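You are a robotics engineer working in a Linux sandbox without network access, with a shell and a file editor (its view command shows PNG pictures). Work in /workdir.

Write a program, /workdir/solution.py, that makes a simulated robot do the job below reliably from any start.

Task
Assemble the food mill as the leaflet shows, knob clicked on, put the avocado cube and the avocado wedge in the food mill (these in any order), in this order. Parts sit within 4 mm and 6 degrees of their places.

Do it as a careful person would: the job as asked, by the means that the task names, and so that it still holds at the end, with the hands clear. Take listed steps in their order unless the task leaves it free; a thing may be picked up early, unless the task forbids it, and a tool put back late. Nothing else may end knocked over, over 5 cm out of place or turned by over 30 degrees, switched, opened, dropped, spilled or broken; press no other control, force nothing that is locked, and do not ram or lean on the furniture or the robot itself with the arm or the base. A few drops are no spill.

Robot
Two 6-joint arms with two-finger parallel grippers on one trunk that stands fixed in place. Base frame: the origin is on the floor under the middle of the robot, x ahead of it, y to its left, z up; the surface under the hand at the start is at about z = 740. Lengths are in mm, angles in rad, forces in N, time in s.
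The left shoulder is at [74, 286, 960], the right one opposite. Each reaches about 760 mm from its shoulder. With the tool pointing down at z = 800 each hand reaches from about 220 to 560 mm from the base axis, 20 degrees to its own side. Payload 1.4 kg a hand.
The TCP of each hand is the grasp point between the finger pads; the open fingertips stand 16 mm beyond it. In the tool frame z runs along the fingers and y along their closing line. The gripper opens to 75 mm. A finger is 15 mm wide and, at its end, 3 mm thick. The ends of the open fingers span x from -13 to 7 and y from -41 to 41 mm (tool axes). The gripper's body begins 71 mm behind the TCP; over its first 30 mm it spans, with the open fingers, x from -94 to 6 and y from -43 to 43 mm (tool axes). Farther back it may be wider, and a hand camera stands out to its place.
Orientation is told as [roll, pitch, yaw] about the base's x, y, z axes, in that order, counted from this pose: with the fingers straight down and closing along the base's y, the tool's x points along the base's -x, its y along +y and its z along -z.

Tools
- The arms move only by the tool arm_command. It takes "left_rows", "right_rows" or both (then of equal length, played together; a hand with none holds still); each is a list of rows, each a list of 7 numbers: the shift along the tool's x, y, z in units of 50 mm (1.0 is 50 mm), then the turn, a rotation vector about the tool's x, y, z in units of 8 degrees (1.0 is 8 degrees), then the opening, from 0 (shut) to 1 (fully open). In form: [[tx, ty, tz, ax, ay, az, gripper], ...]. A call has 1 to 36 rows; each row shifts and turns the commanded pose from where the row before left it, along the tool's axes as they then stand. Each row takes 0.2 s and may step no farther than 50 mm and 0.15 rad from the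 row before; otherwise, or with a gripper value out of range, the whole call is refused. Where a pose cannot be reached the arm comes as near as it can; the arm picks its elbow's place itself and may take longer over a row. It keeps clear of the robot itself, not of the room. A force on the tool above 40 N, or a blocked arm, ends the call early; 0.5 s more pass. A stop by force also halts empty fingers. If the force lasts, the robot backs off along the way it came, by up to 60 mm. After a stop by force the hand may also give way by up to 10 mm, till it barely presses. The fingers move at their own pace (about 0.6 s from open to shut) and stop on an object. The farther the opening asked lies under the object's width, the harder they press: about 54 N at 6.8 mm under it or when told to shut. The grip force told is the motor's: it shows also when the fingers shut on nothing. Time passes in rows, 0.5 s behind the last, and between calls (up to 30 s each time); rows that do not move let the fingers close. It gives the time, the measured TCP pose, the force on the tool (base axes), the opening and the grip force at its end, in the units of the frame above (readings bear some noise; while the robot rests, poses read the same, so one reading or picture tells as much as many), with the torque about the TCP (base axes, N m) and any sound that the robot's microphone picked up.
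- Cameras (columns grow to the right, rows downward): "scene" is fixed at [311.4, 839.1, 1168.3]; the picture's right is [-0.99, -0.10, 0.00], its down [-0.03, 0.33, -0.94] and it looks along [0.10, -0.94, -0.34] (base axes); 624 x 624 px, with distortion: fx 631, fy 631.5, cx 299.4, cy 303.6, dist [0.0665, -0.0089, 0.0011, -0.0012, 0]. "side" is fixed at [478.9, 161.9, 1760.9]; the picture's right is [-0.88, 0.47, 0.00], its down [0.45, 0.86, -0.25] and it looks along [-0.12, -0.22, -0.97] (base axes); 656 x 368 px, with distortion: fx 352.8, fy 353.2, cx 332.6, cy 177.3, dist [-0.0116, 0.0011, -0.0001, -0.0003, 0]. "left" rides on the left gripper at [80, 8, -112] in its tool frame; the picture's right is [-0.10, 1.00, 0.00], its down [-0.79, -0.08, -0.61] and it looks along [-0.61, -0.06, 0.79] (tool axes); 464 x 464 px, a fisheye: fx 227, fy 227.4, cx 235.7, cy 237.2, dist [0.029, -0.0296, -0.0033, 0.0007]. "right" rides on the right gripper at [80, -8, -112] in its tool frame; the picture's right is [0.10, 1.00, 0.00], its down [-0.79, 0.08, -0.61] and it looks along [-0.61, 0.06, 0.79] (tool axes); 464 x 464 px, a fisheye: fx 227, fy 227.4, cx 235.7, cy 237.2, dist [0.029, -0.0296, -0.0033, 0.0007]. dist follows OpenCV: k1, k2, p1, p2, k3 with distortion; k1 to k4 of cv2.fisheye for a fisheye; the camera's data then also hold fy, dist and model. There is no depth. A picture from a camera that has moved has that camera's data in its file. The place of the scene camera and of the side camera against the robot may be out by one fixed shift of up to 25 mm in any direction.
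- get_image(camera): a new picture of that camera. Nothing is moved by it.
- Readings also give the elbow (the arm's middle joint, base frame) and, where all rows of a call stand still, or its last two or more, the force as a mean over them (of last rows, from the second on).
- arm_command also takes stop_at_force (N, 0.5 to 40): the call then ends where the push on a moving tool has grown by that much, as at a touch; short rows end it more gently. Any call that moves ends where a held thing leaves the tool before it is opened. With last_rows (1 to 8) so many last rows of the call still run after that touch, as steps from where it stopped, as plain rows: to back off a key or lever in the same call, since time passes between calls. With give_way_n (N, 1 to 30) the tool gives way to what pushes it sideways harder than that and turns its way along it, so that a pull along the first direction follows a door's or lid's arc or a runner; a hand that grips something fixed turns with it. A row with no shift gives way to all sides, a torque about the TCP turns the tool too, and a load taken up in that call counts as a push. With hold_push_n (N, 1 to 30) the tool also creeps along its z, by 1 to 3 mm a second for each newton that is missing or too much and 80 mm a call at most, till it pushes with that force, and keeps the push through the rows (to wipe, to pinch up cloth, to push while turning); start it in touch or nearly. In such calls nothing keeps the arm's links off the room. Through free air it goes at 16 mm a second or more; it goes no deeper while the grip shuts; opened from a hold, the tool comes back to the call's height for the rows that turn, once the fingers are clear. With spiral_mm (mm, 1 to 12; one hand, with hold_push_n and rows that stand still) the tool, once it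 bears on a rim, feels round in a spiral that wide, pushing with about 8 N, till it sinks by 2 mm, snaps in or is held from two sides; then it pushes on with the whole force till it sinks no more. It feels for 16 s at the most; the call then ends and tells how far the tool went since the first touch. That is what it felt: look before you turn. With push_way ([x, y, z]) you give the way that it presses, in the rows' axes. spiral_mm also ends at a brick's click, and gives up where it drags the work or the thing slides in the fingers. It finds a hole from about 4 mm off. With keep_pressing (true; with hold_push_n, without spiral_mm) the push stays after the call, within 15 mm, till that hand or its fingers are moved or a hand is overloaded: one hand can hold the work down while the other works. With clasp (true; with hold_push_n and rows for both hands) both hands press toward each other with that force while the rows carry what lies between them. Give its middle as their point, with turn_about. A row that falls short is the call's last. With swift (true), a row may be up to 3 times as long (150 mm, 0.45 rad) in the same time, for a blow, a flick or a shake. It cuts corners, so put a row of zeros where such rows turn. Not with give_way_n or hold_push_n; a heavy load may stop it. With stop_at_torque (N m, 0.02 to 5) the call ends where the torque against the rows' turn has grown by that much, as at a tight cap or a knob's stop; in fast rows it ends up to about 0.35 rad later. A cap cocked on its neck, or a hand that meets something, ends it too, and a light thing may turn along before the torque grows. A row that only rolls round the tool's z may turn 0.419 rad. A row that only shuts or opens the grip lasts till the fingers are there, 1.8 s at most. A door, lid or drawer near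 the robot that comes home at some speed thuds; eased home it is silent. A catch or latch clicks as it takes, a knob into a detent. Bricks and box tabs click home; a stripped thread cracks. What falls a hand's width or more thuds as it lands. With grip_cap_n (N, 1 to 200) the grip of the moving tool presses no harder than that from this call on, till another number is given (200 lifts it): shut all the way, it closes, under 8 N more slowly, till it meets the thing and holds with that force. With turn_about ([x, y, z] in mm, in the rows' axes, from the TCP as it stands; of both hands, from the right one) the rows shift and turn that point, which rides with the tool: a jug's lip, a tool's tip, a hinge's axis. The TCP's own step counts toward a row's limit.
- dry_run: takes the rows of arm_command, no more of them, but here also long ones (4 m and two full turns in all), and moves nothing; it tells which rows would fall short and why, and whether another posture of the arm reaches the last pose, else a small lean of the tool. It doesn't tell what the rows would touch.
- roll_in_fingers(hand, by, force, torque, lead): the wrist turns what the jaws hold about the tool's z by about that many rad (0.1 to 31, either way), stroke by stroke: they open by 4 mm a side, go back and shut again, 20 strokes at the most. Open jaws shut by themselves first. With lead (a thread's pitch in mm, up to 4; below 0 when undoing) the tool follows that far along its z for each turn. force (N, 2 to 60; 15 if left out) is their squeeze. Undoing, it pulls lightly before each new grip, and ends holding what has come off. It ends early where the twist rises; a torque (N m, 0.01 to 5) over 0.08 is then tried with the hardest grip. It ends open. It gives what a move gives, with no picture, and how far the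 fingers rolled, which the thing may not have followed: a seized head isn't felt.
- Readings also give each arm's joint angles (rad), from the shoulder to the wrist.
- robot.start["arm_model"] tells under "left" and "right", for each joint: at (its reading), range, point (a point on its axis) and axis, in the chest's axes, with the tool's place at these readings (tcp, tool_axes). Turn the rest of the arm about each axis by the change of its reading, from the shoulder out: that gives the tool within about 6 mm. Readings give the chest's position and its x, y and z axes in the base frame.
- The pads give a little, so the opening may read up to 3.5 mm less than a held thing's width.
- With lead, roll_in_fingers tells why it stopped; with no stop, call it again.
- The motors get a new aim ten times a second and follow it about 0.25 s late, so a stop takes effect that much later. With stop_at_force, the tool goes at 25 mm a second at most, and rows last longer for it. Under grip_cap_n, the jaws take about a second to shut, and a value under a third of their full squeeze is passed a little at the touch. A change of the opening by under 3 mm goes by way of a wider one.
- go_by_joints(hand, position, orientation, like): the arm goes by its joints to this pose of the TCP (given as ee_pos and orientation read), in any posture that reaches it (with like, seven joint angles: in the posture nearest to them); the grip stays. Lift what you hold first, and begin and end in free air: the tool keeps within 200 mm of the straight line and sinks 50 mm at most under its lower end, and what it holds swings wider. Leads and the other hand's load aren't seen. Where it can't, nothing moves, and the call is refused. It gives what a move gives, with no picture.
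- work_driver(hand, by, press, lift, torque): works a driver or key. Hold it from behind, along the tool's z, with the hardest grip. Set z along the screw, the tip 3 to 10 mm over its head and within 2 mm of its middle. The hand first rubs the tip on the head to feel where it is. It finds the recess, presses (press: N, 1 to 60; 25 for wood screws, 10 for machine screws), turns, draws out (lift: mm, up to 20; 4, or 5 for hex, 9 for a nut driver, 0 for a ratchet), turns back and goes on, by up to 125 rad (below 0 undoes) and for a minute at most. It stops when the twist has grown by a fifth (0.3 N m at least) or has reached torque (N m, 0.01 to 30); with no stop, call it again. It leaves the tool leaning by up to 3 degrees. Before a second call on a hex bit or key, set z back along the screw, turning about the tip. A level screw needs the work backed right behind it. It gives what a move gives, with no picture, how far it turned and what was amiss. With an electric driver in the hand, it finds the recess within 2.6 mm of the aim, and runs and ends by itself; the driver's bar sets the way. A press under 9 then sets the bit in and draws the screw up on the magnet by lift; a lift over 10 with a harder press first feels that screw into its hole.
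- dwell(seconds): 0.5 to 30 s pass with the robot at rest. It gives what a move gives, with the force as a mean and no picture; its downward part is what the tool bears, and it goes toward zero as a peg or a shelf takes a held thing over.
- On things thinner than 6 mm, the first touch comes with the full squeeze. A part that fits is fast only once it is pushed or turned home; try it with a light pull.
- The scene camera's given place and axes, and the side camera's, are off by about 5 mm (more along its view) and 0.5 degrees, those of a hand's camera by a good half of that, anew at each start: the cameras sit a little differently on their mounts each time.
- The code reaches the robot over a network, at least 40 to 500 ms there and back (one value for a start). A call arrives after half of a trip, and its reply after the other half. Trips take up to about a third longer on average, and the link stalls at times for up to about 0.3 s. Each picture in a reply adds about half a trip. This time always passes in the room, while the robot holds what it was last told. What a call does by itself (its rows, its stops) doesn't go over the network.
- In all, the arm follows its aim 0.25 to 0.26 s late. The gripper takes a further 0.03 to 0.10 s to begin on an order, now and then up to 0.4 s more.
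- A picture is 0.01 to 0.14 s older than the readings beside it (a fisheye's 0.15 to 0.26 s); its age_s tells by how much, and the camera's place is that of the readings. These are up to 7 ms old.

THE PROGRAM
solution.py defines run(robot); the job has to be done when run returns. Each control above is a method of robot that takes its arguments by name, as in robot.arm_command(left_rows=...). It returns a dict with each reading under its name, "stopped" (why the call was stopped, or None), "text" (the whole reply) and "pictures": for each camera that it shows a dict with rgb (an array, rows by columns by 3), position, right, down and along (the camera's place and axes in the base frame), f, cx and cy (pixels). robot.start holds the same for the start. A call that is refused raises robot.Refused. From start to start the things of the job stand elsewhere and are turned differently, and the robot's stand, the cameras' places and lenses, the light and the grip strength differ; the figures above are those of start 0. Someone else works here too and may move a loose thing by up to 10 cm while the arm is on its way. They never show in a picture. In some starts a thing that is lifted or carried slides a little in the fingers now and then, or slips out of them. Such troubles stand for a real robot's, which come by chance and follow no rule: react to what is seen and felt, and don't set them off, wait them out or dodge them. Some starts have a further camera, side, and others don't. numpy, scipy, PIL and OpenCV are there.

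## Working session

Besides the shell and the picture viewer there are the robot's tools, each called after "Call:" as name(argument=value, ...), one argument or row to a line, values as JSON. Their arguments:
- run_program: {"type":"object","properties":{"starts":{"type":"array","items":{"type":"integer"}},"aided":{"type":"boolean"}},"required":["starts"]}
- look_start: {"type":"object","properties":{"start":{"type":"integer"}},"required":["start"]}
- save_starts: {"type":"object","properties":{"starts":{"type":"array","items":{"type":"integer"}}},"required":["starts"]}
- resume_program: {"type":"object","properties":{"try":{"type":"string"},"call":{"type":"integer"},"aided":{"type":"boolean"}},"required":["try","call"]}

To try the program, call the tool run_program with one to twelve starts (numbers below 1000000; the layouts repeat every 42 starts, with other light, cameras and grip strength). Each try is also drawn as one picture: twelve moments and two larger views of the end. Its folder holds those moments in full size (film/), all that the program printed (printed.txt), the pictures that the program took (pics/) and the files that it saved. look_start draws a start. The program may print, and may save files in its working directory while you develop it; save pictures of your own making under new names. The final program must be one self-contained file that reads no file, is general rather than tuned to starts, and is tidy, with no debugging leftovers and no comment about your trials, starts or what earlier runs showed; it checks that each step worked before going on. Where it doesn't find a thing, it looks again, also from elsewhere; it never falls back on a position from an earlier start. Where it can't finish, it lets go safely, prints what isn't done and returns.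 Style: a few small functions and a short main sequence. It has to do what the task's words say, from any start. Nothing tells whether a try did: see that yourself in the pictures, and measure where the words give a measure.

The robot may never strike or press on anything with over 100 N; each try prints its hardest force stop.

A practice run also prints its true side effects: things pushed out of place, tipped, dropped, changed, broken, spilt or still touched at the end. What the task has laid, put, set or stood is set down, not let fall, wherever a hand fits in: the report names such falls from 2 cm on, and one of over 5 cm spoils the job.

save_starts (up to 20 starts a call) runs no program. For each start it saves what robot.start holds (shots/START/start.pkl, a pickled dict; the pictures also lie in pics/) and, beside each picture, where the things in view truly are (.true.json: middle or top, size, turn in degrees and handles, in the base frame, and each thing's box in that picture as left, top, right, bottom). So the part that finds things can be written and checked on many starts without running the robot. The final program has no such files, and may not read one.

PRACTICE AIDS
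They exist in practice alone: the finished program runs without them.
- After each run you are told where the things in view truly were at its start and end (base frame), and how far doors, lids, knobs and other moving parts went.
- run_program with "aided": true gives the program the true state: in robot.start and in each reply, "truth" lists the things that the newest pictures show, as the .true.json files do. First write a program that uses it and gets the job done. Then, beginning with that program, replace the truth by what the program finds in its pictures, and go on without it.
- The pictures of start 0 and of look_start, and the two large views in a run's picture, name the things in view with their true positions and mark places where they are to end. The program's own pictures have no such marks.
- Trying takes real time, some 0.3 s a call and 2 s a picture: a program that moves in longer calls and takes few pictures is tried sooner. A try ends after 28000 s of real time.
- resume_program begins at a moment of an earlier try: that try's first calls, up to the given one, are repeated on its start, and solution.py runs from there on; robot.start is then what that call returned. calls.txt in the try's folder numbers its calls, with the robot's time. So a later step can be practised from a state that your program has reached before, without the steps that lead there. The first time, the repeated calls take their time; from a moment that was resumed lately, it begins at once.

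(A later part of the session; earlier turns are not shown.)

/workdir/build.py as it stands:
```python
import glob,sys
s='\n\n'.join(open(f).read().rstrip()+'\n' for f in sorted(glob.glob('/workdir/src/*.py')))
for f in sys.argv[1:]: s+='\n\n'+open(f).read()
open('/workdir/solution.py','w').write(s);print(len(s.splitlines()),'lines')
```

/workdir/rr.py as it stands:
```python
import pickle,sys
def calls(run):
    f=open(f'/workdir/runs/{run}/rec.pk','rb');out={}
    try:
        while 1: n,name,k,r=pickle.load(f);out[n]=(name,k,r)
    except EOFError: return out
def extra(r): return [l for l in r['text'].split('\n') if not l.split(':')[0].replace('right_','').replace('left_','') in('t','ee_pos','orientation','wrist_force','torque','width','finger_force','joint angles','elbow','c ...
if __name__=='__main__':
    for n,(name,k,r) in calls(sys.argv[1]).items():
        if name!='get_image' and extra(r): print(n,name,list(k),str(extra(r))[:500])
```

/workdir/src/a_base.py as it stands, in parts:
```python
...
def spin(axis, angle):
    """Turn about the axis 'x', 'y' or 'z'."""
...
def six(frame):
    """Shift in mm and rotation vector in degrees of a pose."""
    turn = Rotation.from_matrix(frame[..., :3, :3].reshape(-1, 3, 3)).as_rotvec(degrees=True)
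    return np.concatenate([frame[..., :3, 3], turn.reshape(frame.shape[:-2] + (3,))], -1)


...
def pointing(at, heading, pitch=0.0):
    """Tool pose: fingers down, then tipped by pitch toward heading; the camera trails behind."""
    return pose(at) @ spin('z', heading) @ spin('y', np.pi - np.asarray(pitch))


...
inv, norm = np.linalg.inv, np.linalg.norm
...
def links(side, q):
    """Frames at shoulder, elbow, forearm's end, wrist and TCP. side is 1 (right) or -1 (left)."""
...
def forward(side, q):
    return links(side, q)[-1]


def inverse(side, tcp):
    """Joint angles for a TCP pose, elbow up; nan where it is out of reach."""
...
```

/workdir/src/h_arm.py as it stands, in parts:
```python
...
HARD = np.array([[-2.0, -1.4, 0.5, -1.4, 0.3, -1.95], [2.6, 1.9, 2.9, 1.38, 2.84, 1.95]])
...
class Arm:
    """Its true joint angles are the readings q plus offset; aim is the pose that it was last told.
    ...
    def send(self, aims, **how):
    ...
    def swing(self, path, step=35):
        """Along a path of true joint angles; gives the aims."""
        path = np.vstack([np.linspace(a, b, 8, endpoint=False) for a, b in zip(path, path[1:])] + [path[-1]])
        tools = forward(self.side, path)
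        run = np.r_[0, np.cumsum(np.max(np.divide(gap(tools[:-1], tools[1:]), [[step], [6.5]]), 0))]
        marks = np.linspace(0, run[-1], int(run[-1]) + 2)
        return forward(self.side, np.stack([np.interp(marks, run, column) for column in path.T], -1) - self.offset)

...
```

```bash
cd /workdir; cat runs/011_start3/log.txt | cut -c1-220; python3 rr.py 011_start3 | cut -c1-600; ls runs/011_start3 | head -80; cat dev.py sheet.py; df -h /workdir | tail -1; nproc
```

```text
[35 75s]   found basin [368.1  45.5 775.2] 0 T[368.  42. 776.] y22 t0
[35 75s]   found hopper [466.8 319.2 775.1] 0 T[471. 313. 774.] y74 t0
[35 75s]   found dish [536.8  14.  746. ] 0 T[537.   8. 744.] y-108 t0
[35 75s]   found board [ 451.6 -179.   757.5] 0 T[ 449. -186.  757.] y-96 t0
[35 75s]   found disc [ 583.8 -116.2  793.8] 0 T[ 581. -123.  793.] y-90 t0
[35 75s]   found paddle [ 465.2 -154.8  800. ] 2 T[ 463. -160.  800.] y-6 t2
[35 75s]   found avocado wedge [528.6 -13.7 754.7] 0 T[528. -20. 756.] y-102 t0
[35 75s]   found avocado cube [545.4  41.9 754.8] 0 T[546.  36. 756.] y-114 t0
[35 75s]   found knob [ 283.3 -210.5  748.1] 0 T[ 280. -212.  749.] y109 t0
[35 75s]   found spring [ 336.2 -261.2  748.9] 0 T[ 332. -263.  750.] y116 t0
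[35 75s] ==== BRING hopper
[35 75s] PLAN hopper L h76 p15 q[-0.2  0.7  1.5  0.8  1.8  1.1] -> h10 p15 q[0.5 0.8 1.3 0.9 1.7 0.7] (True, np.float64(0.09333020916667037))
[37 108s] o1 hopper moved [ 0.1  0.6 -0.5] tilt0.1 z740.6 hop0.85(788) T[471. 313. 774.] y74 t0
[38 110s]     shift [2.4 0.8 2.9] z829.4 lag[1.3 0.4 2.8] F[0.2 0.2 1.4] w37.3
[39 112s]     shift [-0.5  0.2 -1.9] z824.6 lag[0.8 0.6 1. ] F[0.1 0.  0. ] w37.3
[40 113s]     shift [-0.8  0.3 -1.8] z824.7 lag[ 0.1  1.  -0.8] F[ 0.9  0.2 -0.4] w37.3
[41 114s]     shift [-1.4 -0.2 -1.6] z824.9 lag[-1.3  0.8 -2.4] F[-1.6 -0.1 -0.9] w37.3
[41 114s]   settle [-1.4 -0.2 -1.6] 0.4deg F[-1.6 -0.1 -0.9]
[42 114s] o2 hopper moved [-0.2 -0.1  0.3] tilt0.1 z740.9 hop0.81(879)/0.85(788) T[471. 313. 774.] y74 t0
[43 116s]     shift [3.  0.4 6.1] z810.9 lag[1.7 1.1 3.8] F[2.1 0.7 0.5] w37.3
[44 117s]     shift [-0.2 -0.4  0.3] z805.0 lag[1.5 0.7 4. ] F[-0.2  0.3  1.3] w37.3
[44 117s]   settle [-0.2 -0.4  0.3] 0.2deg F[-0.2  0.3  1.3]
[45 119s]   fingers 21.5 53.7N
[46 120s]     shift [-3.8 -0.1 -8.7] z805.4 lag[-2.1  0.7 -5.7] F[-3.3 -0.4 -2.6] w21.5
[47 122s]     shift [-1.4 -0.8 -3.8] z811.6 lag[-3.5 -0.1 -9.6] F[-1.3  0.1 -3.8] w21.5
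[48 123s]     shift [ 1.3  0.2 -0.2] z821.4 lag[-2.2  0.1 -9.8] F[-0.4  0.7 -3.6] w21.5
[49 131s]   travel right [267.5 -19.3 817.8] off [ 1.1  1.  42. ] 0.5deg
[50 135s]   travel left [463.5  62.3 889.4] off [ 3.3  1.  -1. ] 0.6deg
[52 135s] o3 hopper moved [-0.5  0.3 -0.8] tilt1.4 rel[ 3.1  2.2 88.6] hop0.70(847)/0.83(499) bas0.00(0)/0.41(332) T[409.  50. 855.] y10 t1
[53 137s]     shift [-2.5  2.2 -8.8] z873.9 lag[ 1.   3.1 -9.9] F[ 5.3 -3.  -2.1] w21.5
[54 138s]     shift [-1.1  0.2 -0.4] z882.3 lag[  0.    3.1 -10.3] F[ 3.4 -1.9 -2.4] w21.5
[55 139s]     shift [ 0.4 -0.8  1.5] z884.2 lag[ 0.4  2.3 -8.8] F[ 0.7 -0.6 -2.4] w21.5
[56 141s]     shift [-0.3 -0.   1.9] z884.6 lag[ 0.   2.3 -6.9] F[-1.4  1.1 -2.3] w21.5
[56 141s]   settle [-0.3 -0.   1.9] 0.4deg F[-1.4  1.1 -2.3]
[58 141s] o4 hopper moved [0.4 0.2 0.1] tilt0.6 rel[ 1.5 -1.3 87.3] hop0.74(848)/0.72(520) bas0.00(0)/0.18(303) T[405.  48. 851.] y8 t1
[59 142s]     shift [ 2.  -1.3  5.2] z877.5 lag[ 1.9  1.  -1.6] F[-0.1  0.1 -1.1] w21.5
[60 144s]     shift [-1.2  0.6 -3.7] z868.5 lag[ 0.7  1.7 -5.4] F[ 3.2 -2.1 -1.1] w21.5
[61 145s]     shift [-0.4  0.4  0.3] z872.5 lag[ 0.4  2.  -5.1] F[-4.7  3.  -3. ] w21.5
[61 145s]   settle [-0.4  0.4  0.3] 0.1deg F[-4.7  3.  -3. ]
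[63 145s] o5 hopper moved [-0.   0.1 -0. ] tilt0.3 rel[ 0.4 -1.3 78.4] hop0.74(846)/0.60(561) bas0.00(0)/0.13(268) T[404.  50. 839.] y9 t1
[64 147s]     shift [-0.1  0.3 -0.4] z868.8 lag[ 0.3  2.4 -5.5] F[ 2.  -1.2 -2. ] w21.5
[64 147s]   settle [-0.1  0.3 -0.4] 0.2deg F[ 2.  -1.2 -2. ]
[65 148s]     shift [ 0.3 -0.6  4. ] z862.1 lag[ 0.5  1.8 -1.5] F[ 0.6 -0.2 -0.5] w21.5
[67 148s] o6 hopper moved [-0.2  0.1 -0.2] tilt0.7 rel[ 0.4 -1.7 67.9] hop0.70(845)/0.59(580) bas0.00(0)/0.11(243) T[404.  50. 828.] y9 t2
[68 150s]     shift [-1.  -0.5  5.5] z851.2 lag[-0.5  1.3  4. ] F[ 3.6 -1.6  2.4] w21.5
[70 150s] o7 hopper moved [-0.4  0.2  0.6] tilt0.8 rel[-1.4 -1.  59.2] hop0.71(843)/0.50(623) bas0.00(0)/0.09(216) T[402.  51. 819.] y9 t1
[71 152s]     shift [ 1.8 -0.9  8.4] z841.7 lag[ 1.2  0.4 12.5] F[ 3.9 -2.8  5.7] w21.6
[73 152s] o8 hopper moved [0.8 1.3 2.1] tilt3.8 rel[ 3.5 -0.4 47.5] hop0.13(861)/0.21(623) bas0.00(0)/0.17(109) T[402.  51. 817.] y9 t5
[74 154s]     shift [-0.2 -1.4 12.1] z836.0 lag[ 2.  -1.  24.5] F[-4.5  3.   7.4] w21.5
[76 154s] o9 hopper moved [-1.1  0.3  3.1] tilt2.3 rel[ 1.3 -0.9 49.7] hop0.20(861)/0.19(622) bas0.00(0)/0.18(103) T[401.  49. 816.] y8 t9
[77 156s]     shift [ 4.3 -1.3 15.7] z832.3 lag[ 7.3 -2.  40.1] F[-3.4  2.9 12.8] w21.5
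[79 156s] o10 hopper moved [-1.7  0.5  2.3] tilt1.6 rel[ 2.4 -1.  50.2] hop0.17(856)/0.22(604) bas0.00(0)/0.40(110) T[407.  50. 815.] y7 t10
[80 158s]   fingers 36.6 0.0N
[81 160s]     shift [-0.7  0.5 -9.8] z809.1 lag[-0.3  1.6 -5.3] F[-2.7  2.  -0.8] w36.6
[83 160s] o11 hopper moved [-1.8 -1.8  0.3] tilt0.8 rel[-1.  -3.1 51. ] hop0.45(884)/0.50(617) bas0.00(0)/0.12(96) T[406.  48. 810.] y8 t0
[84 168s]   travel right [ 290. -400. 1000.] off [ 0.8  2.2 38.8] 0.5deg
[85 173s] ==== BRING disc
[85 173s] PLAN disc R h-12 p40 q[0.4 0.8 1.4 0.4 2.  0.5] -> h40 p40 q[0.9 0.4 1.9 0.2 1.7 0.1] (True, np.float64(0.0))
[86 178s]   travel right [ 578.2 -115.2  902.3] off [ 2.1  0.8 39.3] 0.1deg
[87 178s] o12 disc moved [-0.4  2.6  1.1] tilt0.2 z741.9 dis0.82(248) T[ 581. -123.  793.] y-90 t0
[88 181s]     shift [-2.1  0.7  3.3] z866.7 lag[-0.1  1.5 42.6] F[ 0.6 -0.   1.1] w20.9
[89 182s]     shift [-1.2 -0.6 -2.5] z860.9 lag[-1.2  0.9 40.1] F[-5.  -2.5 -0. ] w20.9
[90 183s]     shift [0.8 0.6 0.4] z863.8 lag[-0.6  1.4 40.5] F[-1.9 -0.9  0.1] w20.9
[91 184s]     shift [0.5 1.2 0.6] z864.0 lag[-0.   2.7 41.1] F[ 0.5  0.2 -0.1] w20.9
[91 184s]   settle [0.5 1.2 0.6] 0.1deg F[ 0.5  0.2 -0.1]
[92 184s] o13 disc moved [ 0.  -0.1 -0.3] tilt0.2 z741.6 dis0.78(338)/0.83(248) T[ 581. -123.  793.] y-90 t0
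[93 186s]     shift [ 2.1 -0.4  1.2] z839.3 lag[ 2.1  2.3 42.3] F[-0.5  0.5  1.4] w20.9
[94 187s]     shift [-0.   0.5 -0.2] z837.9 lag[ 2.4  2.8 42.1] F[-0.3 -0.1  0.3] w20.9
[94 187s]   settle [-0.   0.5 -0.2] 0.1deg F[-0.3 -0.1  0.3]
[95 189s]   fingers 6.8 54.0N
[96 191s]     shift [-1.6 -1.5 -9.4] z838.5 lag[ 0.7  1.5 32.7] F[ 0.7 -0.1 -1.9] w6.8
[97 192s]     shift [-5.5 -2.  -5.3] z843.1 lag[-4.8 -0.4 27.4] F[-0.4 -0.7 -3.2] w6.8
[98 194s]     shift [ 1.3 -0.3  2.1] z855.2 lag[-3.5 -0.7 29.4] F[ 1.5  0.7 -2. ] w6.8
[100 203s]   travel right [362.3  42.2 956.5] off [-4.2 -1.9 36.7] 1.0deg
[102 203s] o14 disc moved [-1.2 -0.7  0.9] tilt1.3 rel[ -3.7  -5.6 115. ] dis0.88(316)/0.71(341) hop0.30(578)/0.70(569) T[362.  37. 945.] y-38 t2
[103 205s]     shift [1.7 0.3 0.7] z956.8 lag[-2.9 -2.1 37.3] F[1.1 0.2 0.2] w6.8
[104 206s]     shift [ 0.6  0.2 -1.6] z954.6 lag[-2.1 -1.8 35.8] F[ 0.3 -1.  -1.1] w6.8
[105 207s]     shift [ 0.5 -0.8 -2. ] z954.2 lag[-1.8 -2.7 33.8] F[ 0.1  0.1 -1.8] w6.8
[106 209s]     shift [-0.3  0.2 -1.7] z954.5 lag[-2.3 -2.6 32.1] F[ 0.3 -1.1 -2.2] w6.8
[106 209s]   settle [-0.3  0.2 -1.7] 0.4deg F[ 0.3 -1.1 -2.2]
[108 209s] o15 disc moved [ 0.6  1.1 -2.1] tilt1.1 rel[-0.7 -3.5 76.1] dis0.57(316)/0.64(328) hop0.83(759)/0.63(463) T[365.  41. 906.] y-39 t1
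[109 210s]     shift [-1.5 -0.   6. ] z955.4 lag[-3.1 -3.  38.2] F[-0.3 -0.2 -0.8] w6.8
[110 212s]     shift [-0.4  0.5  0.8] z950.2 lag[-3.  -2.2 39. ] F[0.2 0.1 0.7] w6.8
[111 213s]     shift [-1.  -0.5 -2.4] z947.0 lag[-3.8 -2.6 36.7] F[-2.4 -2.2 -1.6] w6.8
[112 214s]     shift [ 0.3  0.5 -1.5] z947.9 lag[-3.8 -2.1 35.2] F[-1.1 -1.8 -2. ] w6.8
[112 214s]   settle [ 0.3  0.5 -1.5] 0.3deg F[-1.1 -1.8 -2. ]
[114 214s] o16 disc moved [-0.1 -1.3  1.4] tilt1.0 rel[-2.2  0.5 71.4] dis0.82(318)/0.79(334) hop0.83(783)/0.78(563) T[366.  45. 900.] y-40 t1
[115 216s]     shift [-0.4  0.1  0.7] z948.2 lag[-4.8 -1.8 35.8] F[-0.5 -0.1 -0.9] w6.8
[116 217s]     shift [ 0.8 -0.3  0.6] z948.1 lag[-4.3 -1.9 36.3] F[-0.3 -0.8 -0.3] w6.8
[117 218s]     shift [2.2 0.4 1.1] z948.6 lag[-2.1 -1.5 37.4] F[2.2 1.9 0.5] w6.8
[118 219s]     shift [ 0.2  0.1 -0.9] z946.6 lag[-1.4 -1.4 36.6] F[-0.1 -0.2 -1.4] w6.8
[118 219s]   settle [ 0.2  0.1 -0.9] 0.2deg F[-0.1 -0.2 -1.4]
[119 221s]     shift [-0.9  0.1  2.6] z939.1 lag[-2.3 -1.4 39.2] F[0.9 1.1 0.3] w6.8
[121 221s] o17 disc moved [-0.  -0.2  0.2] tilt0.1 rel[-0.1 -0.6 62.7] dis0.82(320)/0.78(332) hop0.80(787)/0.76(563) T[368.  44. 891.] y-39 t1
[122 223s]     shift [-0.2 -0.8 -0.4] z924.0 lag[-2.6 -2.1 38.9] F[0.2 0.3 0.5] w6.8
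[124 223s] o18 disc moved [-0.4  0.2 -0.2] tilt0.2 rel[-0.4 -0.5 47.8] dis0.80(317)/0.76(318) hop0.79(775)/0.75(514) T[367.  44. 876.] y-39 t1
[125 224s]     shift [-0.2  0.1  0.7] z912.9 lag[-2.8 -1.9 39.6] F[-0.1  0.5  0.6] w6.8
[127 224s] o19 disc moved [ 0.3 -0.1  0.3] tilt0.4 rel[-1.3  0.5 36.9] dis0.82(315)/0.61(249) hop0.78(775)/0.73(499) T[367.  45. 865.] y-39 t1
[128 227s]     shift [ 0.8  1.5 -0.9] z899.1 lag[-2.3 -0.5 38.8] F[0.1 0.7 1. ] w6.8
[130 227s] o20 disc moved [ 0.1  0.1 -0.1] tilt0.1 rel[ 1.   2.3 23.2] dis0.70(283)/0.62(223) hop0.79(772)/0.77(501) T[369.  46. 851.] y-38 t1
[131 229s]     shift [-0.5 -0.3 -0.1] z887.7 lag[-3.1 -0.9 38.7] F[0.1 0.5 0.6] w6.8
[133 229s] o21 disc moved [-0.   0.2  0.1] tilt0.1 rel[-0.5 -0.5 11.9] dis0.68(225)/0.56(206) hop0.70(731)/0.77(500) T[367.  43. 840.] y-37 t1
[134 230s]     shift [0.2 0.5 1.8] z881.6 lag[-3.  -0.6 40.6] F[-0.4 -0.1  0.3] w6.8
[136 230s] o22 disc moved [ 0.4  0.2 -0. ] tilt0.5 rel[0.4 0.2 6. ] dis0.64(219)/0.58(197) hop0.67(789)/0.76(493) T[368.  44. 834.] y-37 t1
[137 232s]     shift [1.5 1.7 3.8] z881.3 lag[-1.8  0.9 44.3] F[0.4 0.7 5.4] w6.8
[139 232s] o23 disc moved [-0.4 -0.4  0. ] tilt0.2 rel[1.3 0.9 5.8] dis0.64(217)/0.58(198) hop0.65(806)/0.77(506) T[369.  44. 834.] y-37 t1
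[140 235s]   fingers 21.1 0.1N
[141 237s]     shift [ 1.1 -1.1 -7.9] z898.6 lag[-0.9 -0.1 36.5] F[ 0.1  0.7 -1.4] w21.1
[143 237s] o24 disc moved [ 0.8 -0.9 -0.1] tilt0.9 rel[1.1 0.9 5.4] dis0.67(273)/0.56(226) hop0.71(853)/0.76(555) T[369.  44. 833.] y-37 t0
[145 246s]   travel right [ 290. -400. 1000.] off [ 2.1  1.4 41. ] 0.2deg
[145 246s] ==== BRING paddle
[145 246s] PLAN paddle R h-5 p28 q[0.4 0.5 2.  0.2 1.8 0.4] -> h-0 p30 q[0.9 0.6 1.6 0.6 2.  0.9] (True, np.float64(0.4))
[146 250s]   travel right [ 451.6 -153.5  892.3] off [ 1.6 -0.6 43.2] 0.3deg
[147 250s] o25 paddle moved [ 0.4  1.6 -0. ] tilt1.8 z751.8 pad0.87(240) T[ 463. -160.  800.] y-6 t2
[148 253s]     shift [-1.2  2.3  1.2] z853.6 lag[ 0.6  1.3 44.6] F[ 1.2 -0.   1.1] w32.2
[149 255s]     shift [ 0.3  0.8 -1.4] z851.0 lag[ 0.9  2.1 43.2] F[-1.3 -0.2  1.2] w32.2
[150 256s]     shift [ 0.4  0.3 -1.4] z851.0 lag[ 1.3  2.5 41.9] F[1.1 1.  0.3] w32.2
[151 257s]     shift [-1.2 -0.5 -1.6] z850.8 lag[ 0.   2.  40.3] F[-0.9  0.1  0. ] w32.2
[151 257s]   settle [-1.2 -0.5 -1.6] 0.4deg F[-0.9  0.1  0. ]
[152 257s] o26 paddle moved [-0.2 -0.4  0.1] tilt1.4 z751.8 pad0.72(330)/0.89(241) T[ 463. -160.  800.] y-6 t2
[153 260s]     shift [ 2.3 -0.2  2.1] z799.5 lag[ 1.6  1.5 42.7] F[-0.7  0.4  1.3] w32.2
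[154 261s]     shift [ 0.1 -0.6  0.1] z797.5 lag[ 1.9  1.  42.8] F[-0.2 -0.5  1. ] w32.2
[154 261s]   settle [ 0.1 -0.6  0.1] 0.3deg F[-0.2 -0.5  1. ]
[155 263s]   fingers 17.2 53.4N
[156 264s]     shift [-2.6 -1.2 -6.9] z799.9 lag[-0.7  0.9 35.3] F[ 0.4 -0.3 -2.5] w17.2
[157 265s]     shift [-1.   0.4  0.2] z810.1 lag[-1.7  1.3 35.4] F[ 0.2  0.  -2.8] w17.2
[158 267s]     shift [-2.1 -2.  -1.5] z818.7 lag[-3.8 -0.6 33.9] F[ 0.1 -0.4 -2.5] w17.2
[160 275s]   travel right [362.8  51.  950.3] off [-0.1 -0.2 41.6] 0.6deg
[162 275s] o27 paddle moved [-2.2  0.2 -0.5] tilt0.7 rel[ -0.6  -0.7 160.6] pad0.56(259)/0.66(180) dis0.67(201)/0.70(164) T[376.  46. 992.] y-1 t1
[163 277s]     shift [-0.8  1.1 -6.1] z941.2 lag[-1.   0.3 35.6] F[1.2 2.1 0.6] w16.8
[164 279s]     shift [-0.1  0.4 -1.8] z945.4 lag[-1.3  0.2 33.8] F[ 1.1  2.8 -0.3] w16.8
[165 280s]     shift [-0.3 -0.1 -0.3] z946.9 lag[-1.6  0.2 33.5] F[ 0.1  0.6 -1.9] w16.8
[165 280s]   settle [-0.3 -0.1 -0.3] 0.2deg F[ 0.1  0.6 -1.9]
[167 280s] o28 paddle moved [ 0.1  0.  -0. ] tilt0.7 rel[ -1.1   0.3 115.4] pad0.61(259)/0.73(188) dis0.73(189)/0.72(155) T[376.  46. 946.] y0 t1
[168 282s]     shift [-1.4  0.2  6.8] z947.3 lag[-2.7  0.9 40.2] F[-1.8 -2.6 -1.1] w16.8
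[169 283s]     shift [ 0.7 -1.4 -1.8] z938.8 lag[-1.7 -0.  38.4] F[-2.5 -3.3 -2.2] w16.8
[170 284s]     shift [ 0.2 -0.6  0.5] z941.0 lag[-1.6 -0.9 38.9] F[-1.8 -2.5 -1.7] w16.8
[171 285s]     shift [ 1.   1.  -2.7] z937.9 lag[-0.8 -0.1 36.3] F[2.1 3.7 0.8] w16.8
[171 285s]   settle [ 1.   1.  -2.7] 0.3deg F[2.1 3.7 0.8]
[173 285s] o29 paddle moved [0.1 0.1 0.1] tilt0.1 rel[  1.8   0.7 106.4] pad0.59(258)/0.73(190) dis0.71(185)/0.74(138) T[379.  46. 938.] y-1 t1
[174 287s]     shift [ 0.5  0.6 -0.6] z939.9 lag[-0.3  0.4 35.7] F[ 1.9  2.6 -0.7] w16.8
[175 288s]     shift [-0.1 -0.5 -0.1] z940.4 lag[-0.5 -0.2 35.6] F[ 1.6  2.2 -0.1] w16.8
[175 288s]   settle [-0.1 -0.5 -0.1] 0.1deg F[ 1.6  2.2 -0.1]
[176 289s]     shift [-1.1  0.   5.1] z934.6 lag[-1.6 -0.2 40.7] F[-0.4 -1.1 -0.1] w16.8
[178 289s] o30 paddle moved [-0.  -0.1  0.2] tilt0.4 rel[  0.   -0.9 103.3] pad0.59(255)/0.69(186) dis0.72(176)/0.69(139) T[377.  45. 934.] y-1 t1
[179 292s]     shift [ 0.4 -0.4  1.5] z918.8 lag[-0.9 -0.6 42.3] F[0.9 1.  0.8] w16.8
[181 292s] o31 paddle moved [-0.  -0.  -0.2] tilt0.2 rel[ 1.3 -0.9 87.7] pad0.55(257)/0.72(182) dis0.76(164)/0.79(120) T[377.  45. 919.] y-1 t1
[182 294s]     shift [ 0.1 -0.5 -0.9] z904.2 lag[-0.8 -1.3 41.4] F[0.2 0.  0.3] w16.8
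[184 294s] o32 paddle moved [0.1 0.4 0.1] tilt0.9 rel[ 1.4 -0.8 73.3] pad0.61(259)/0.65(176) dis0.68(129)/0.82(101) T[377.  45. 904.] y0 t1
[185 295s]     shift [ 0.  -0.5  0.6] z893.5 lag[-0.2 -2.  42.1] F[ 0.4 -0.7  0.7] w16.8
[187 295s] o33 paddle moved [ 0.2  0.  -0.4] tilt0.5 rel[ 0.7 -0.1 62.3] pad0.56(258)/0.52(170) dis0.67(97)/0.75(82) T[376.  45. 893.] y0 t1
[188 297s]     shift [ 0.1 -0.2  0.2] z881.5 lag[ 0.2 -2.4 42.4] F[0.2 0.5 0.8] w16.8
[190 297s] o34 paddle moved [ 0.6 -0.   0.4] tilt0.1 rel[ 1.3 -0.4 50.7] pad0.54(256)/0.52(166) dis0.56(73)/0.57(61) T[376.  44. 882.] y0 t1
[191 299s]     shift [1.  0.1 1. ] z869.9 lag[ 1.2 -2.4 43.4] F[0.  0.1 0.8] w16.8
[193 299s] o35 paddle moved [-0.1 -0.4 -0.4] tilt0.6 rel[ 1.6  0.  38.5] pad0.61(255)/0.58(159) dis0.46(77)/0.61(41) T[376.  44. 870.] y0 t1
[194 301s]     shift [1.1 0.6 2. ] z859.3 lag[ 2.2 -1.4 45.4] F[ 0.7 -0.5  1.2] w16.8
[196 301s] o36 paddle moved [-1.3  1.5  0.2] tilt1.8 rel[ 1.2  0.3 27.6] pad0.49(254)/0.65(140) dis0.44(93)/0.68(35) T[376.  44. 859.] y0 t1
[197 303s]     shift [1.  0.6 0.8] z846.5 lag[ 3.7 -2.  46.4] F[0.9 1.2 1.1] w16.8
[199 303s] o37 paddle moved [ 1.2 -1.6  0.1] tilt1.1 rel[ 1.4  0.7 15.5] pad0.65(174)/0.60(119) dis0.69(84)/0.81(26) T[376.  44. 847.] y0 t2
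[200 305s]     shift [ 0.5  0.6 -1.9] z834.1 lag[ 3.8 -0.6 44.5] F[-0.3 -1.1  0.9] w16.8
[202 305s] o38 paddle moved [-0.9 -0.2  0.2] tilt2.0 rel[0.3 0.8 3.7] pad0.57(123)/0.81(100) dis0.78(92)/0.81(24) T[376.  43. 834.] y0 t2
[203 307s]     shift [ 0.3 -0.3  0.1] z833.5 lag[ 3.9  0.5 44.4] F[-1.8 -3.7  0.1] w16.8
[205 307s] o39 paddle moved [ 1.7 -0.3 -0.4] tilt1.6 rel[2.  0.6 2.6] pad0.56(107)/0.56(99) dis0.65(96)/0.03(23) T[375.  44. 834.] y-1 t1
[206 309s]   fingers 32.2 0.2N
[207 312s]     shift [-1.5 -0.3 -7.3] z880.2 lag[-0.5  0.1 36. ] F[-0.8 -1.8 -2. ] w32.2
[209 312s] o40 paddle moved [ 0.3 -0.5 -0.1] tilt1.9 rel[2.4 0.9 1.5] pad0.60(268)/0.69(147) dis0.62(152)/0.56(25) T[375.  43. 834.] y0 t1
[211 320s]   travel right [ 290. -400. 1000.] off [-0.1  0.7 41.2] 0.3deg
[211 320s] ==== BRING spring
[211 320s] PLAN spring R h51 p20 q[ 0.1  0.3  2.5  0.1  1.3 -0.8] -> h10 p20 q[0.9 0.7 1.3 0.9 1.8 0.7] (True, np.float64(0.4))
[212 328s]   travel right [ 333.7 -264.3  820. ] off [ 0.8  0.6 43.8] 0.5deg
[213 328s] o41 spring moved [-0.7 -0.4 -0.1] tilt0.0 z738.8 spr0.65(43) T[ 332. -263.  750.] y116 t0
[214 332s]     shift [-0.1  1.3 -2.5] z777.4 lag[ 0.5  1.8 41.8] F[0.1 0.5 0.9] w28.1
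[215 333s]     shift [-0.8  0.4 -2.3] z777.6 lag[-0.3  2.2 39.4] F[ 0.2  0.7 -1.3] w28.1
[216 334s]     shift [-1.7 -0.1 -1.1] z778.8 lag[-2.1  2.2 38.3] F[ 0.2  0.8 -1.6] w28.1
[217 335s]     shift [-1.2  0.2 -0.2] z779.7 lag[-3.4  2.4 38.1] F[-0.5  0.5 -1.2] w28.1
[217 335s]   settle [-1.2  0.2 -0.2] 0.3deg F[-0.5  0.5 -1.2]
[218 335s] o42 spring moved [ 1.   0.1 -0.4] tilt0.0 z738.4 spr0.58(62)/0.62(42) T[ 332. -263.  750.] y116 t0
[219 337s]     shift [3.6 1.2 3.9] z765.4 lag[ 0.   3.5 42.2] F[ 0.  -0.2  1.6] w28.1
[220 338s]     shift [ 0.2  0.2 -0.2] z761.3 lag[ 0.7  3.9 41.9] F[0.4 0.4 1.7] w28.1
[220 338s]   settle [ 0.2  0.2 -0.2] 0.2deg F[0.4 0.4 1.7]
[221 341s]   fingers 13.6 15.9N
[222 342s]     shift [-0.4 -0.2 -0.9] z768.8 lag[-1.5  2.9 39.4] F[ 0.2 -0.3 -2. ] w13.6
[223 343s]     shift [-0.7 -0.3 -0.4] z778.4 lag[-2.2  2.6 38.9] F[-0.1 -0.1 -1.6] w13.6
[224 345s]     shift [ 1.8 -0.9  0.8] z789.3 lag[-0.4  1.7 39.6] F[ 1.  -0.2 -1.9] w13.6
[226 354s]   travel right [358.2  50.4 927.4] off [ 2.5  1.8 41. ] 0.3deg
[228 354s] o43 spring moved [ 2.7 -1.2 -0.7] tilt1.9 rel[  2.9   2.2 159. ] spr0.47(23)/0.67(32) pad0.71(219)/0.54(201) T[368.  49. 954.] y76 t1
[229 357s]     shift [-1.3 -2.6 -0.7] z924.6 lag[ 0.9  0.5 40.1] F[ 0.  -0.4  0.1] w13.6
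[230 358s]     shift [-0.9  0.7  1. ] z926.2 lag[-0.1  1.  41.1] F[-0.9 -1.4 -0.6] w13.6
[231 360s]     shift [ 1.4 -0.1  0.3] z925.5 lag[ 1.4  1.  41.4] F[-0.2 -0.4 -0.3] w13.6
[232 361s]     shift [-0.4  0.8 -2.1] z923.2 lag[ 1.2  2.  39.3] F[0.5 0.3 0. ] w13.6
[232 361s]   settle [-0.4  0.8 -2.1] 0.2deg F[0.5 0.3 0. ]
[234 361s] o44 spring moved [-2.1 -0.6  1.2] tilt1.6 rel[  0.5  -1.3 115.7] spr0.38(30)/0.83(20) pad0.68(228)/0.63(195) T[366.  45. 909.] y76 t3
[235 363s]     shift [-1.3 -0.1 -2.9] z913.5 lag[-0.9  0.9 36.5] F[ 0.6  0.3 -0.7] w13.6
[236 364s]     shift [1.2 0.5 1.3] z917.7 lag[-0.2  1.  37.8] F[ 0.9  1.3 -0.1] w13.6
[237 366s]     shift [-0.1  0.6  1.6] z918.0 lag[-0.1  1.8 39.3] F[ 0.3  0.3 -0.2] w13.6
[238 367s]     shift [-0.9  0.6  1.6] z918.0 lag[-0.8  2.5 40.9] F[0.3 0.  0. ] w13.6
[238 367s]   settle [-0.9  0.6  1.6] 0.3deg F[0.3 0.  0. ]
[240 367s] o45 spring moved [-0.  -0.1 -0.1] tilt1.5 rel[  0.8  -1.6 110.3] spr0.48(35)/0.80(21) pad0.61(232)/0.68(194) T[366.  46. 904.] y76 t2
[241 369s]     shift [ 0.2  0.3 -2.1] z914.6 lag[-1.2  1.9 38.9] F[0.5 0.6 0.1] w13.6
[242 370s]     shift [ 0.2  0.3 -0.7] z916.0 lag[-1.3  1.6 38.3] F[2.  2.9 0.4] w13.6
[243 372s]     shift [1.3 0.2 3.3] z919.9 lag[ 0.   2.1 41.4] F[-1.6 -1.9 -1.1] w13.6
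[244 373s]     shift [ 0.5 -0.5  0.8] z917.5 lag[ 0.7  1.9 42.3] F[-0.6 -0.5  0.1] w13.6
[244 373s]   settle [ 0.5 -0.5  0.8] 0.1deg F[-0.6 -0.5  0.1]
[245 375s]     shift [-0.7  0.1  2.6] z908.3 lag[ 0.1  2.  44.9] F[1.1 1.2 2.2] w13.6
[247 375s] o46 spring moved [ 0.2 -0.6  0.2] tilt0.8 rel[  0.6  -1.7 101.2] spr0.39(35)/0.95(18) pad0.61(239)/0.72(194) T[366.  45. 895.] y76 t3
[248 377s]     shift [ 1.1 -0.9  2. ] z895.0 lag[ 0.5  0.6 46.9] F[0.9 1.  2.5] w13.6
[250 377s] o47 spring moved [-2.8 -0.8  1.7] tilt0.7 rel[-1.2 -3.3 90.3] spr0.31(43)/0.57(13) pad0.56(246)/0.68(195) T[367.  45. 881.] y76 t3
[251 379s]     shift [-2.2 -1.  -0.7] z879.5 lag[-2.2 -0.2 46.2] F[-0.3 -1.3  2.8] w13.6
[253 379s] o48 spring moved [-1.7  1.5  0.2] tilt1.5 rel[-2.9 -1.1 75.1] spr0.79(21)/0.52(11) pad0.58(228)/0.71(181) T[367.  45. 866.] y76 t3
[254 381s]     shift [-1.7 -1.2  1.5] z879.3 lag[-4.8 -0.6 47.5] F[-4.5 -5.3  1.2] w13.6
[256 381s] o49 spring moved [-0.3 -0.1  0.3] tilt1.5 rel[-2.9 -1.3 75.5] spr0.85(20)/0.53(16) pad0.60(229)/0.68(179) T[369.  45. 866.] y77 t4
[257 384s]   fingers 28.8 0.1N
[258 385s]     shift [ 3.2  1.8 -9. ] z888.7 lag[-1.5  0.9 38.9] F[-1.4 -1.7 -1.2] w28.8
[260 385s] o50 spring moved [ 4.   0.7 -2.5] tilt0.6 rel[ 0.6 -0.7 72.7] spr0.47(62)/0.54(27) pad0.50(263)/0.71(185) T[369.  45. 865.] y77 t1
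[262 394s]   travel right [ 290. -400. 1000.] off [ 5.5  2.3 37.3] 0.3deg
[262 394s] ==== BRING knob
[262 394s] PLAN knob L h-36 p35 q[1.2 1.  1.3 0.3 1.9 0.5] -> h-80 p35 q[ 0.6  0.2  1.9  0.5  1.1 -0.7] (True, np.float64(0.0))
[264 404s] o51 knob moved [ 1.7 -7.4  1.1] tilt0.0 z740.2 kno0.43(67) T[ 280. -212.  749.] y109 t0
[264 404s] Traceback (most recent call last):
  File "solution.py", line 1254, in run
    try: (resumed if 'resumed' in globals() else _run)(robot)
         ~~~~~~~~~~~~~~~~~~~~~~~~~~~~~~~~~~~~~~~~~~~~~^^^^^^^
  File "solution.py", line 1167, in run
    bring(arms, step)
    ~~~~~^^^^^^^^^^^^
  File "solution.py", line 1245, in bring
    pickle.dump(state(), open(f'state{D.n}.pk', 'wb')); note('==== BRING', step.thing.name); return _bring(arms, step, *a)
                                                                                                    ~~~~~~^^^^^^^^^^^^^^^^
  File "solution.py", line 1157, in bring
    pick(arm, step, grip)
    ~~~~^^^^^^^^^^^^^^^^^
  File "solution.py", line 1114, in pick
    raise Trouble(f'the {thing.name} is not where it was')
<run_path>.Trouble: the knob is not where it was

49 arm_command ['right_rows'] ["right hand out of reach, approached as far as the arm can: row 31 (row 31: the arm would meet the robot's body; short by 11.0 mm and 0.0 rad)"]
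263 arm_command ['left_rows'] ["left hand out of reach, approached as far as the arm can: row 26 (row 26: the arm would meet the robot's body; short by 4.0 mm and 0.0 rad)"]
calls.txt
film
film.png
log.txt
o001.jpg
o001.pk
o002.jpg
o002.pk
o003.jpg
o003.pk
o004.jpg
o004.pk
o005.jpg
o005.pk
o006.jpg
o006.pk
o007.jpg
o007.pk
o008.jpg
o008.pk
o009.jpg
o009.pk
o010.jpg
o010.pk
o011.jpg
o011.pk
o012.jpg
o012.pk
o013.jpg
o013.pk
o014.jpg
o014.pk
o015.jpg
o015.pk
o016.jpg
o016.pk
o017.jpg
o017.pk
o018.jpg
o018.pk
o019.jpg
o019.pk
o020.jpg
o020.pk
o021.jpg
o021.pk
o022.jpg
o022.pk
o023.jpg
o023.pk
o024.jpg
o024.pk
o025.jpg
o025.pk
o026.jpg
o026.pk
o027.jpg
o027.pk
o028.jpg
o028.pk
o029.jpg
o029.pk
o030.jpg
o030.pk
o031.jpg
o031.pk
o032.jpg
o032.pk
o033.jpg
o033.pk
o034.jpg
o034.pk
o035.jpg
o035.pk
o036.jpg
o036.pk
o037.jpg
o037.pk
o038.jpg
o038.pk
import glob,pickle,json,time,sys
for f in sorted(glob.glob('/workdir/src/*.py')): exec(compile(open(f).read(),f,'exec'))
from sheet import sheet,lab
np.set_printoptions(precision=2,suppress=True,linewidth=200)
def picframe(p):
    return pose(p['position'],Rotation.from_matrix(np.array([p['right'],p['down'],p['along']]).T).as_matrix())
def readframe(r,h): return pose(r[h+'_ee_pos'],Rotation.from_euler('xyz',r[h+'_orientation']).as_matrix())@spin('y',np.pi)
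def draw(view,items,size=464,pad=12,g=1,centre=None,r=None,text=''):
    D=depth_picture(view,np.vstack([np.zeros((0,3))]+[apply(f,s.skin) for s,f in items if isinstance(s,Shape)]))
    P=[apply(f,s.outline(view,f,2.0)[:,:3] if isinstance(s,Shape) else s) for s,f in items]
    P=[view.project(p[visible(view,p,D)] if isinstance(s,Shape) else p) for p,(s,f) in zip(P,items)]
    A=np.vstack(P) if sum(map(len,P)) else np.array([[0,0],[464,464.]])
    c=(A.min(0)+A.max(0))/2 if centre is None else np.array(centre,float);r=r or min(232,(A.max(0)-A.min(0)).max()/2+pad);k=size/2/r
    M=np.array([[k,0,size/2-k*c[0]],[0,k,size/2-k*c[1]]])
    im=cv2.warpAffine((255*(view.rgb/255.)**g).astype(np.uint8),M,(size,size),flags=cv2.INTER_CUBIC)
    for p,col in zip(P,[(0,255,0),(0,80,255),(255,0,255),(0,255,255),(255,255,0),(255,0,0),(255,255,255)]*3):
        for u in p@M[:,:2].T+M[:,2]: cv2.circle(im,(int(u[0]*4),int(u[1]*4)),3,col,-1,cv2.LINE_AA,2)
    return lab(im,text)
import pickle,sys,cv2,numpy as np
def sheet(ims,cols=4,out='v/a.png',scale=1):
    ims=[cv2.resize(i,None,fx=scale,fy=scale,interpolation=cv2.INTER_CUBIC) if scale!=1 else i for i in ims]
    h=max(i.shape[0] for i in ims);w=max(i.shape[1] for i in ims)
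    ims=[np.pad(i,((0,h-i.shape[0]),(0,w-i.shape[1]),(0,0))) for i in ims]
    while len(ims)%cols: ims.append(np.zeros_like(ims[0]))
    cv2.imwrite(out,np.vstack([np.hstack(ims[i:i+cols]) for i in range(0,len(ims),cols)])[...,::-1])
def lab(i,t):
    i=np.ascontiguousarray(i).copy();cv2.putText(i,str(t),(3,14),0,0.5,(0,255,255),1);return i
if __name__=='__main__':
    L=pickle.load(open(sys.argv[1]+'/log.pkl','rb'))['log']
    idx=eval(sys.argv[2]); c=eval(sys.argv[3]) if len(sys.argv)>3 else (0,464,0,464); sc=float(sys.argv[4]) if len(sys.argv)>4 else 1
    ims=[lab(cv2.resize(L[i]['pic']['rgb'][c[0]:c[1],c[2]:c[3]],None,fx=sc,fy=sc,interpolation=cv2.INTER_CUBIC),f"{i} {L[i]['tag']}") for i in idx]
    sheet(ims,cols=int(sys.argv[5]) if len(sys.argv)>5 else 4)
/dev/vda        252G  2.2G   79G   3% /
2
```

View /workdir/start0/pics/000_scene.png

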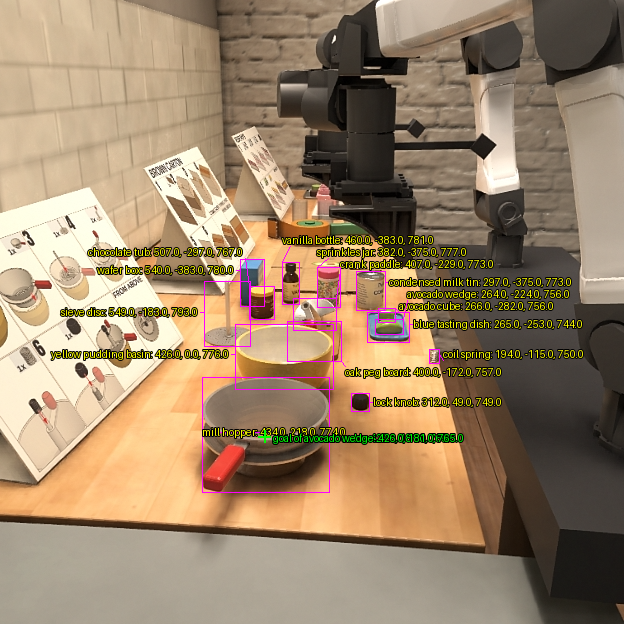

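```bash
cd /workdir; cat > p1.py <<'EOF'
import pickle
def run(robot):
    arms = [Arm(robot, 'left'), Arm(robot, 'right')]
    for a in arms[::-1]:
        t = pointing([290, -400 * a.side, 1000], -0.3 * a.side, 0.25)
        a.send(np.vstack([a.swing(np.array([a.q, inverse(a.side, t)]))[1:]]))
    rng = np.random.default_rng(int(robot.start['left_ee_pos'][0] * 10)); out = []
    for a in arms:
        n = 0
        while n < 330:
            x, y, z, h, p, r = rng.uniform([150, -380, 750, -3.1, -0.6, -0.2], [430, 380, 960, 3.1, 1.3, 0.2])
            t = pointing([x, y, z], h, p) @ spin('x', r); q = inverse(a.side, t)
            if not ((q > HARD[0]).all() and (q < HARD[1]).all()): continue
            if y * a.side < -100 and rng.random() < 0.7: continue
            far = t.copy(); w = links(a.side, q)[3][:3, 3]
            path = forward(a.side, np.linspace(a.q, q, 9)); path[1:-1] = forward(a.side, np.linspace(a.q, q, 9)[1:-1] + np.array([0, -0.3, -0.3, 0, 0, 0]) * np.sin(np.linspace(0, np.pi, 9))[1:-1, None])
            steps = six(inv(np.array([a.aim, *path[1:-1]])) @ path[1:]) / [50, 50, 50, 8, 8, 8]
            try: rep = robot.dry_run(**{a.name + '_rows': [[*s, 0.5] for s in steps.tolist()]})
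            except robot.Refused as e: rep = {'text': 'REFUSED ' + str(e)}
            out.append((a.side, q, path, {k: v for k, v in rep.items() if k != 'pictures'})); n += 1
    pickle.dump(out, open('probe.pk', 'wb'))
EOF
python3 build.py p1.py
```

```text
1190 lines
```

Call:
run_program(
  starts=[3,6],
  aided=true,
)

```text
start 3: the program ran to its end; ended at 58 s after 662 calls; force stops 0; side effects: none; picture: runs/012_start3/film.png
truly, at the start (base frame, mm): yellow pudding basin middle [368.0, 42.0, 776.0], turned 22.0 degrees; mill hopper middle [471.0, 313.0, 774.0], turned 74.0 degrees; sieve disc middle [581.0, -123.0, 793.0], turned -90.0 degrees; crank paddle middle [463.0, -160.0, 800.0], turned -6.0 degrees; coil spring middle [332.0, -263.0, 750.0], turned 116.0 degrees; lock knob middle [280.0, -212.0, 749.0], turned 109.0 degrees; avocado cube middle [546.0, 36.0, 756.0], turned -114.0 degrees; food mill top [461.0, 276.0, 765.0], turned -16.0 degrees; avocado wedge middle [528.0, -20.0, 756.0], turned -102.0 degrees; oak peg board middle [449.0, -186.0, 757.0], turned -96.0 degrees; blue tasting dish middle [537.0, 8.0, 744.0], turned -108.0 degrees; condensed milk tin middle [347.0, -375.0, 773.0], turned -90.0 degrees; sprinkles jar middle [432.0, -375.0, 777.0], turned -90.0 degrees; chocolate tub middle [557.0, -297.0, 767.0], turned -90.0 degrees; vanilla bottle middle [510.0, -383.0, 781.0], turned -90.0 degrees; wafer box middle [590.0, -383.0, 780.0], turned -90.0 degrees
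truly, at the end (base frame, mm): yellow pudding basin middle [368.0, 42.0, 776.0], turned 22.0 degrees; mill hopper middle [471.0, 313.0, 774.0], turned 74.0 degrees; sieve disc middle [581.0, -123.0, 793.0], turned -90.0 degrees; crank paddle middle [463.0, -160.0, 800.0], turned -6.0 degrees; coil spring middle [332.0, -263.0, 750.0], turned 116.0 degrees; lock knob middle [280.0, -212.0, 749.0], turned 109.0 degrees; avocado cube middle [546.0, 36.0, 756.0], turned -114.0 degrees; food mill top [461.0, 276.0, 765.0], turned -16.0 degrees; avocado wedge middle [528.0, -20.0, 756.0], turned -102.0 degrees; condensed milk tin middle [347.0, -375.0, 773.0], turned -90.0 degrees; sprinkles jar middle [432.0, -375.0, 777.0], turned -90.0 degrees; brown carton left bottom flap middle [360.0, -515.0, 748.0], turned to 0.0 degrees (shut 90.0, open 0.0); brown carton front bottom flap middle [356.0, -540.0, 742.0], turned to 0.0 degrees (shut 90.0, open 0.0); vanilla bottle middle [510.0, -383.0, 781.0], turned -90.0 degrees; brown carton left wall middle [450.0, -515.0, 748.0], turned to 2.0 degrees (shut 90.0, open 0.0); brown carton middle [450.0, -540.0, 742.0], turned -90.0 degrees
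truly, parts that move: brown carton left bottom flap turns from 90 (shut) to 0 (open) degrees: 0 at the start, 0 to 0 on the way, 0 at the end; brown carton front bottom flap turns from 90 (shut) to 0 (open) degrees: 0 at the start, 0 to 0 on the way, 0 at the end; brown carton left wall turns from 90 (shut) to 0 (open) degrees: 2 at the start, 2 to 2 on the way, 2 at the end

start 6: the program ran to its end; ended at 263 s after 662 calls; force stops 0; side effects: none; picture: runs/012_start6/film.png
truly, at the start (base frame, mm): yellow pudding basin middle [370.0, 111.0, 776.0], turned -96.0 degrees; mill hopper middle [413.0, 355.0, 774.0], turned 86.0 degrees; sieve disc middle [469.0, -81.0, 793.0], turned -95.0 degrees; crank paddle middle [310.0, -68.0, 800.0], turned -1.0 degrees; coil spring middle [370.0, -207.0, 750.0], turned 0.0 degrees; lock knob middle [207.0, -53.0, 749.0], turned 156.0 degrees; avocado cube middle [213.0, 95.0, 756.0], turned -84.0 degrees; food mill top [411.0, 317.0, 765.0], turned -4.0 degrees; avocado wedge middle [226.0, 38.0, 756.0], turned -72.0 degrees; oak peg board middle [299.0, -96.0, 757.0], turned -91.0 degrees; blue tasting dish middle [219.0, 66.0, 744.0], turned -78.0 degrees; condensed milk tin middle [247.0, -275.0, 773.0], turned -90.0 degrees; sprinkles jar middle [332.0, -275.0, 777.0], turned -90.0 degrees; chocolate tub middle [457.0, -197.0, 767.0], turned -90.0 degrees; vanilla bottle middle [410.0, -283.0, 781.0], turned -90.0 degrees; wafer box middle [490.0, -283.0, 780.0], turned -90.0 degrees
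truly, at the end (base frame, mm): yellow pudding basin middle [370.0, 111.0, 776.0], turned -96.0 degrees; mill hopper middle [413.0, 355.0, 774.0], turned 86.0 degrees; sieve disc middle [469.0, -81.0, 793.0], turned -95.0 degrees; crank paddle middle [310.0, -68.0, 800.0], turned -1.0 degrees; coil spring middle [370.0, -207.0, 750.0], turned 0.0 degrees; lock knob middle [207.0, -53.0, 749.0], turned 156.0 degrees; avocado cube middle [213.0, 95.0, 756.0], turned -84.0 degrees; food mill top [411.0, 317.0, 765.0], turned -4.0 degrees; avocado wedge middle [226.0, 38.0, 756.0], turned -72.0 degrees; brown carton left bottom flap middle [260.0, -415.0, 748.0], turned to 0.0 degrees (shut 90.0, open 0.0); brown carton left wall middle [350.0, -415.0, 748.0], turned to 2.0 degrees (shut 90.0, open 0.0); sprinkles jar middle [332.0, -275.0, 777.0], turned -90.0 degrees; brown carton front bottom flap middle [256.0, -440.0, 742.0], turned to 0.0 degrees (shut 90.0, open 0.0); condensed milk tin middle [247.0, -275.0, 773.0], turned -90.0 degrees; brown carton middle [350.0, -440.0, 742.0], turned -90.0 degrees; vanilla bottle middle [410.0, -283.0, 781.0], turned -90.0 degrees
truly, parts that move: brown carton left bottom flap turns from 90 (shut) to 0 (open) degrees: 0 at the start, 0 to 0 on the way, 0 at the end; brown carton left wall turns from 90 (shut) to 0 (open) degrees: 2 at the start, 2 to 2 on the way, 2 at the end; brown carton front bottom flap turns from 90 (shut) to 0 (open) degrees: 0 at the start, 0 to 0 on the way, 0 at the end
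```

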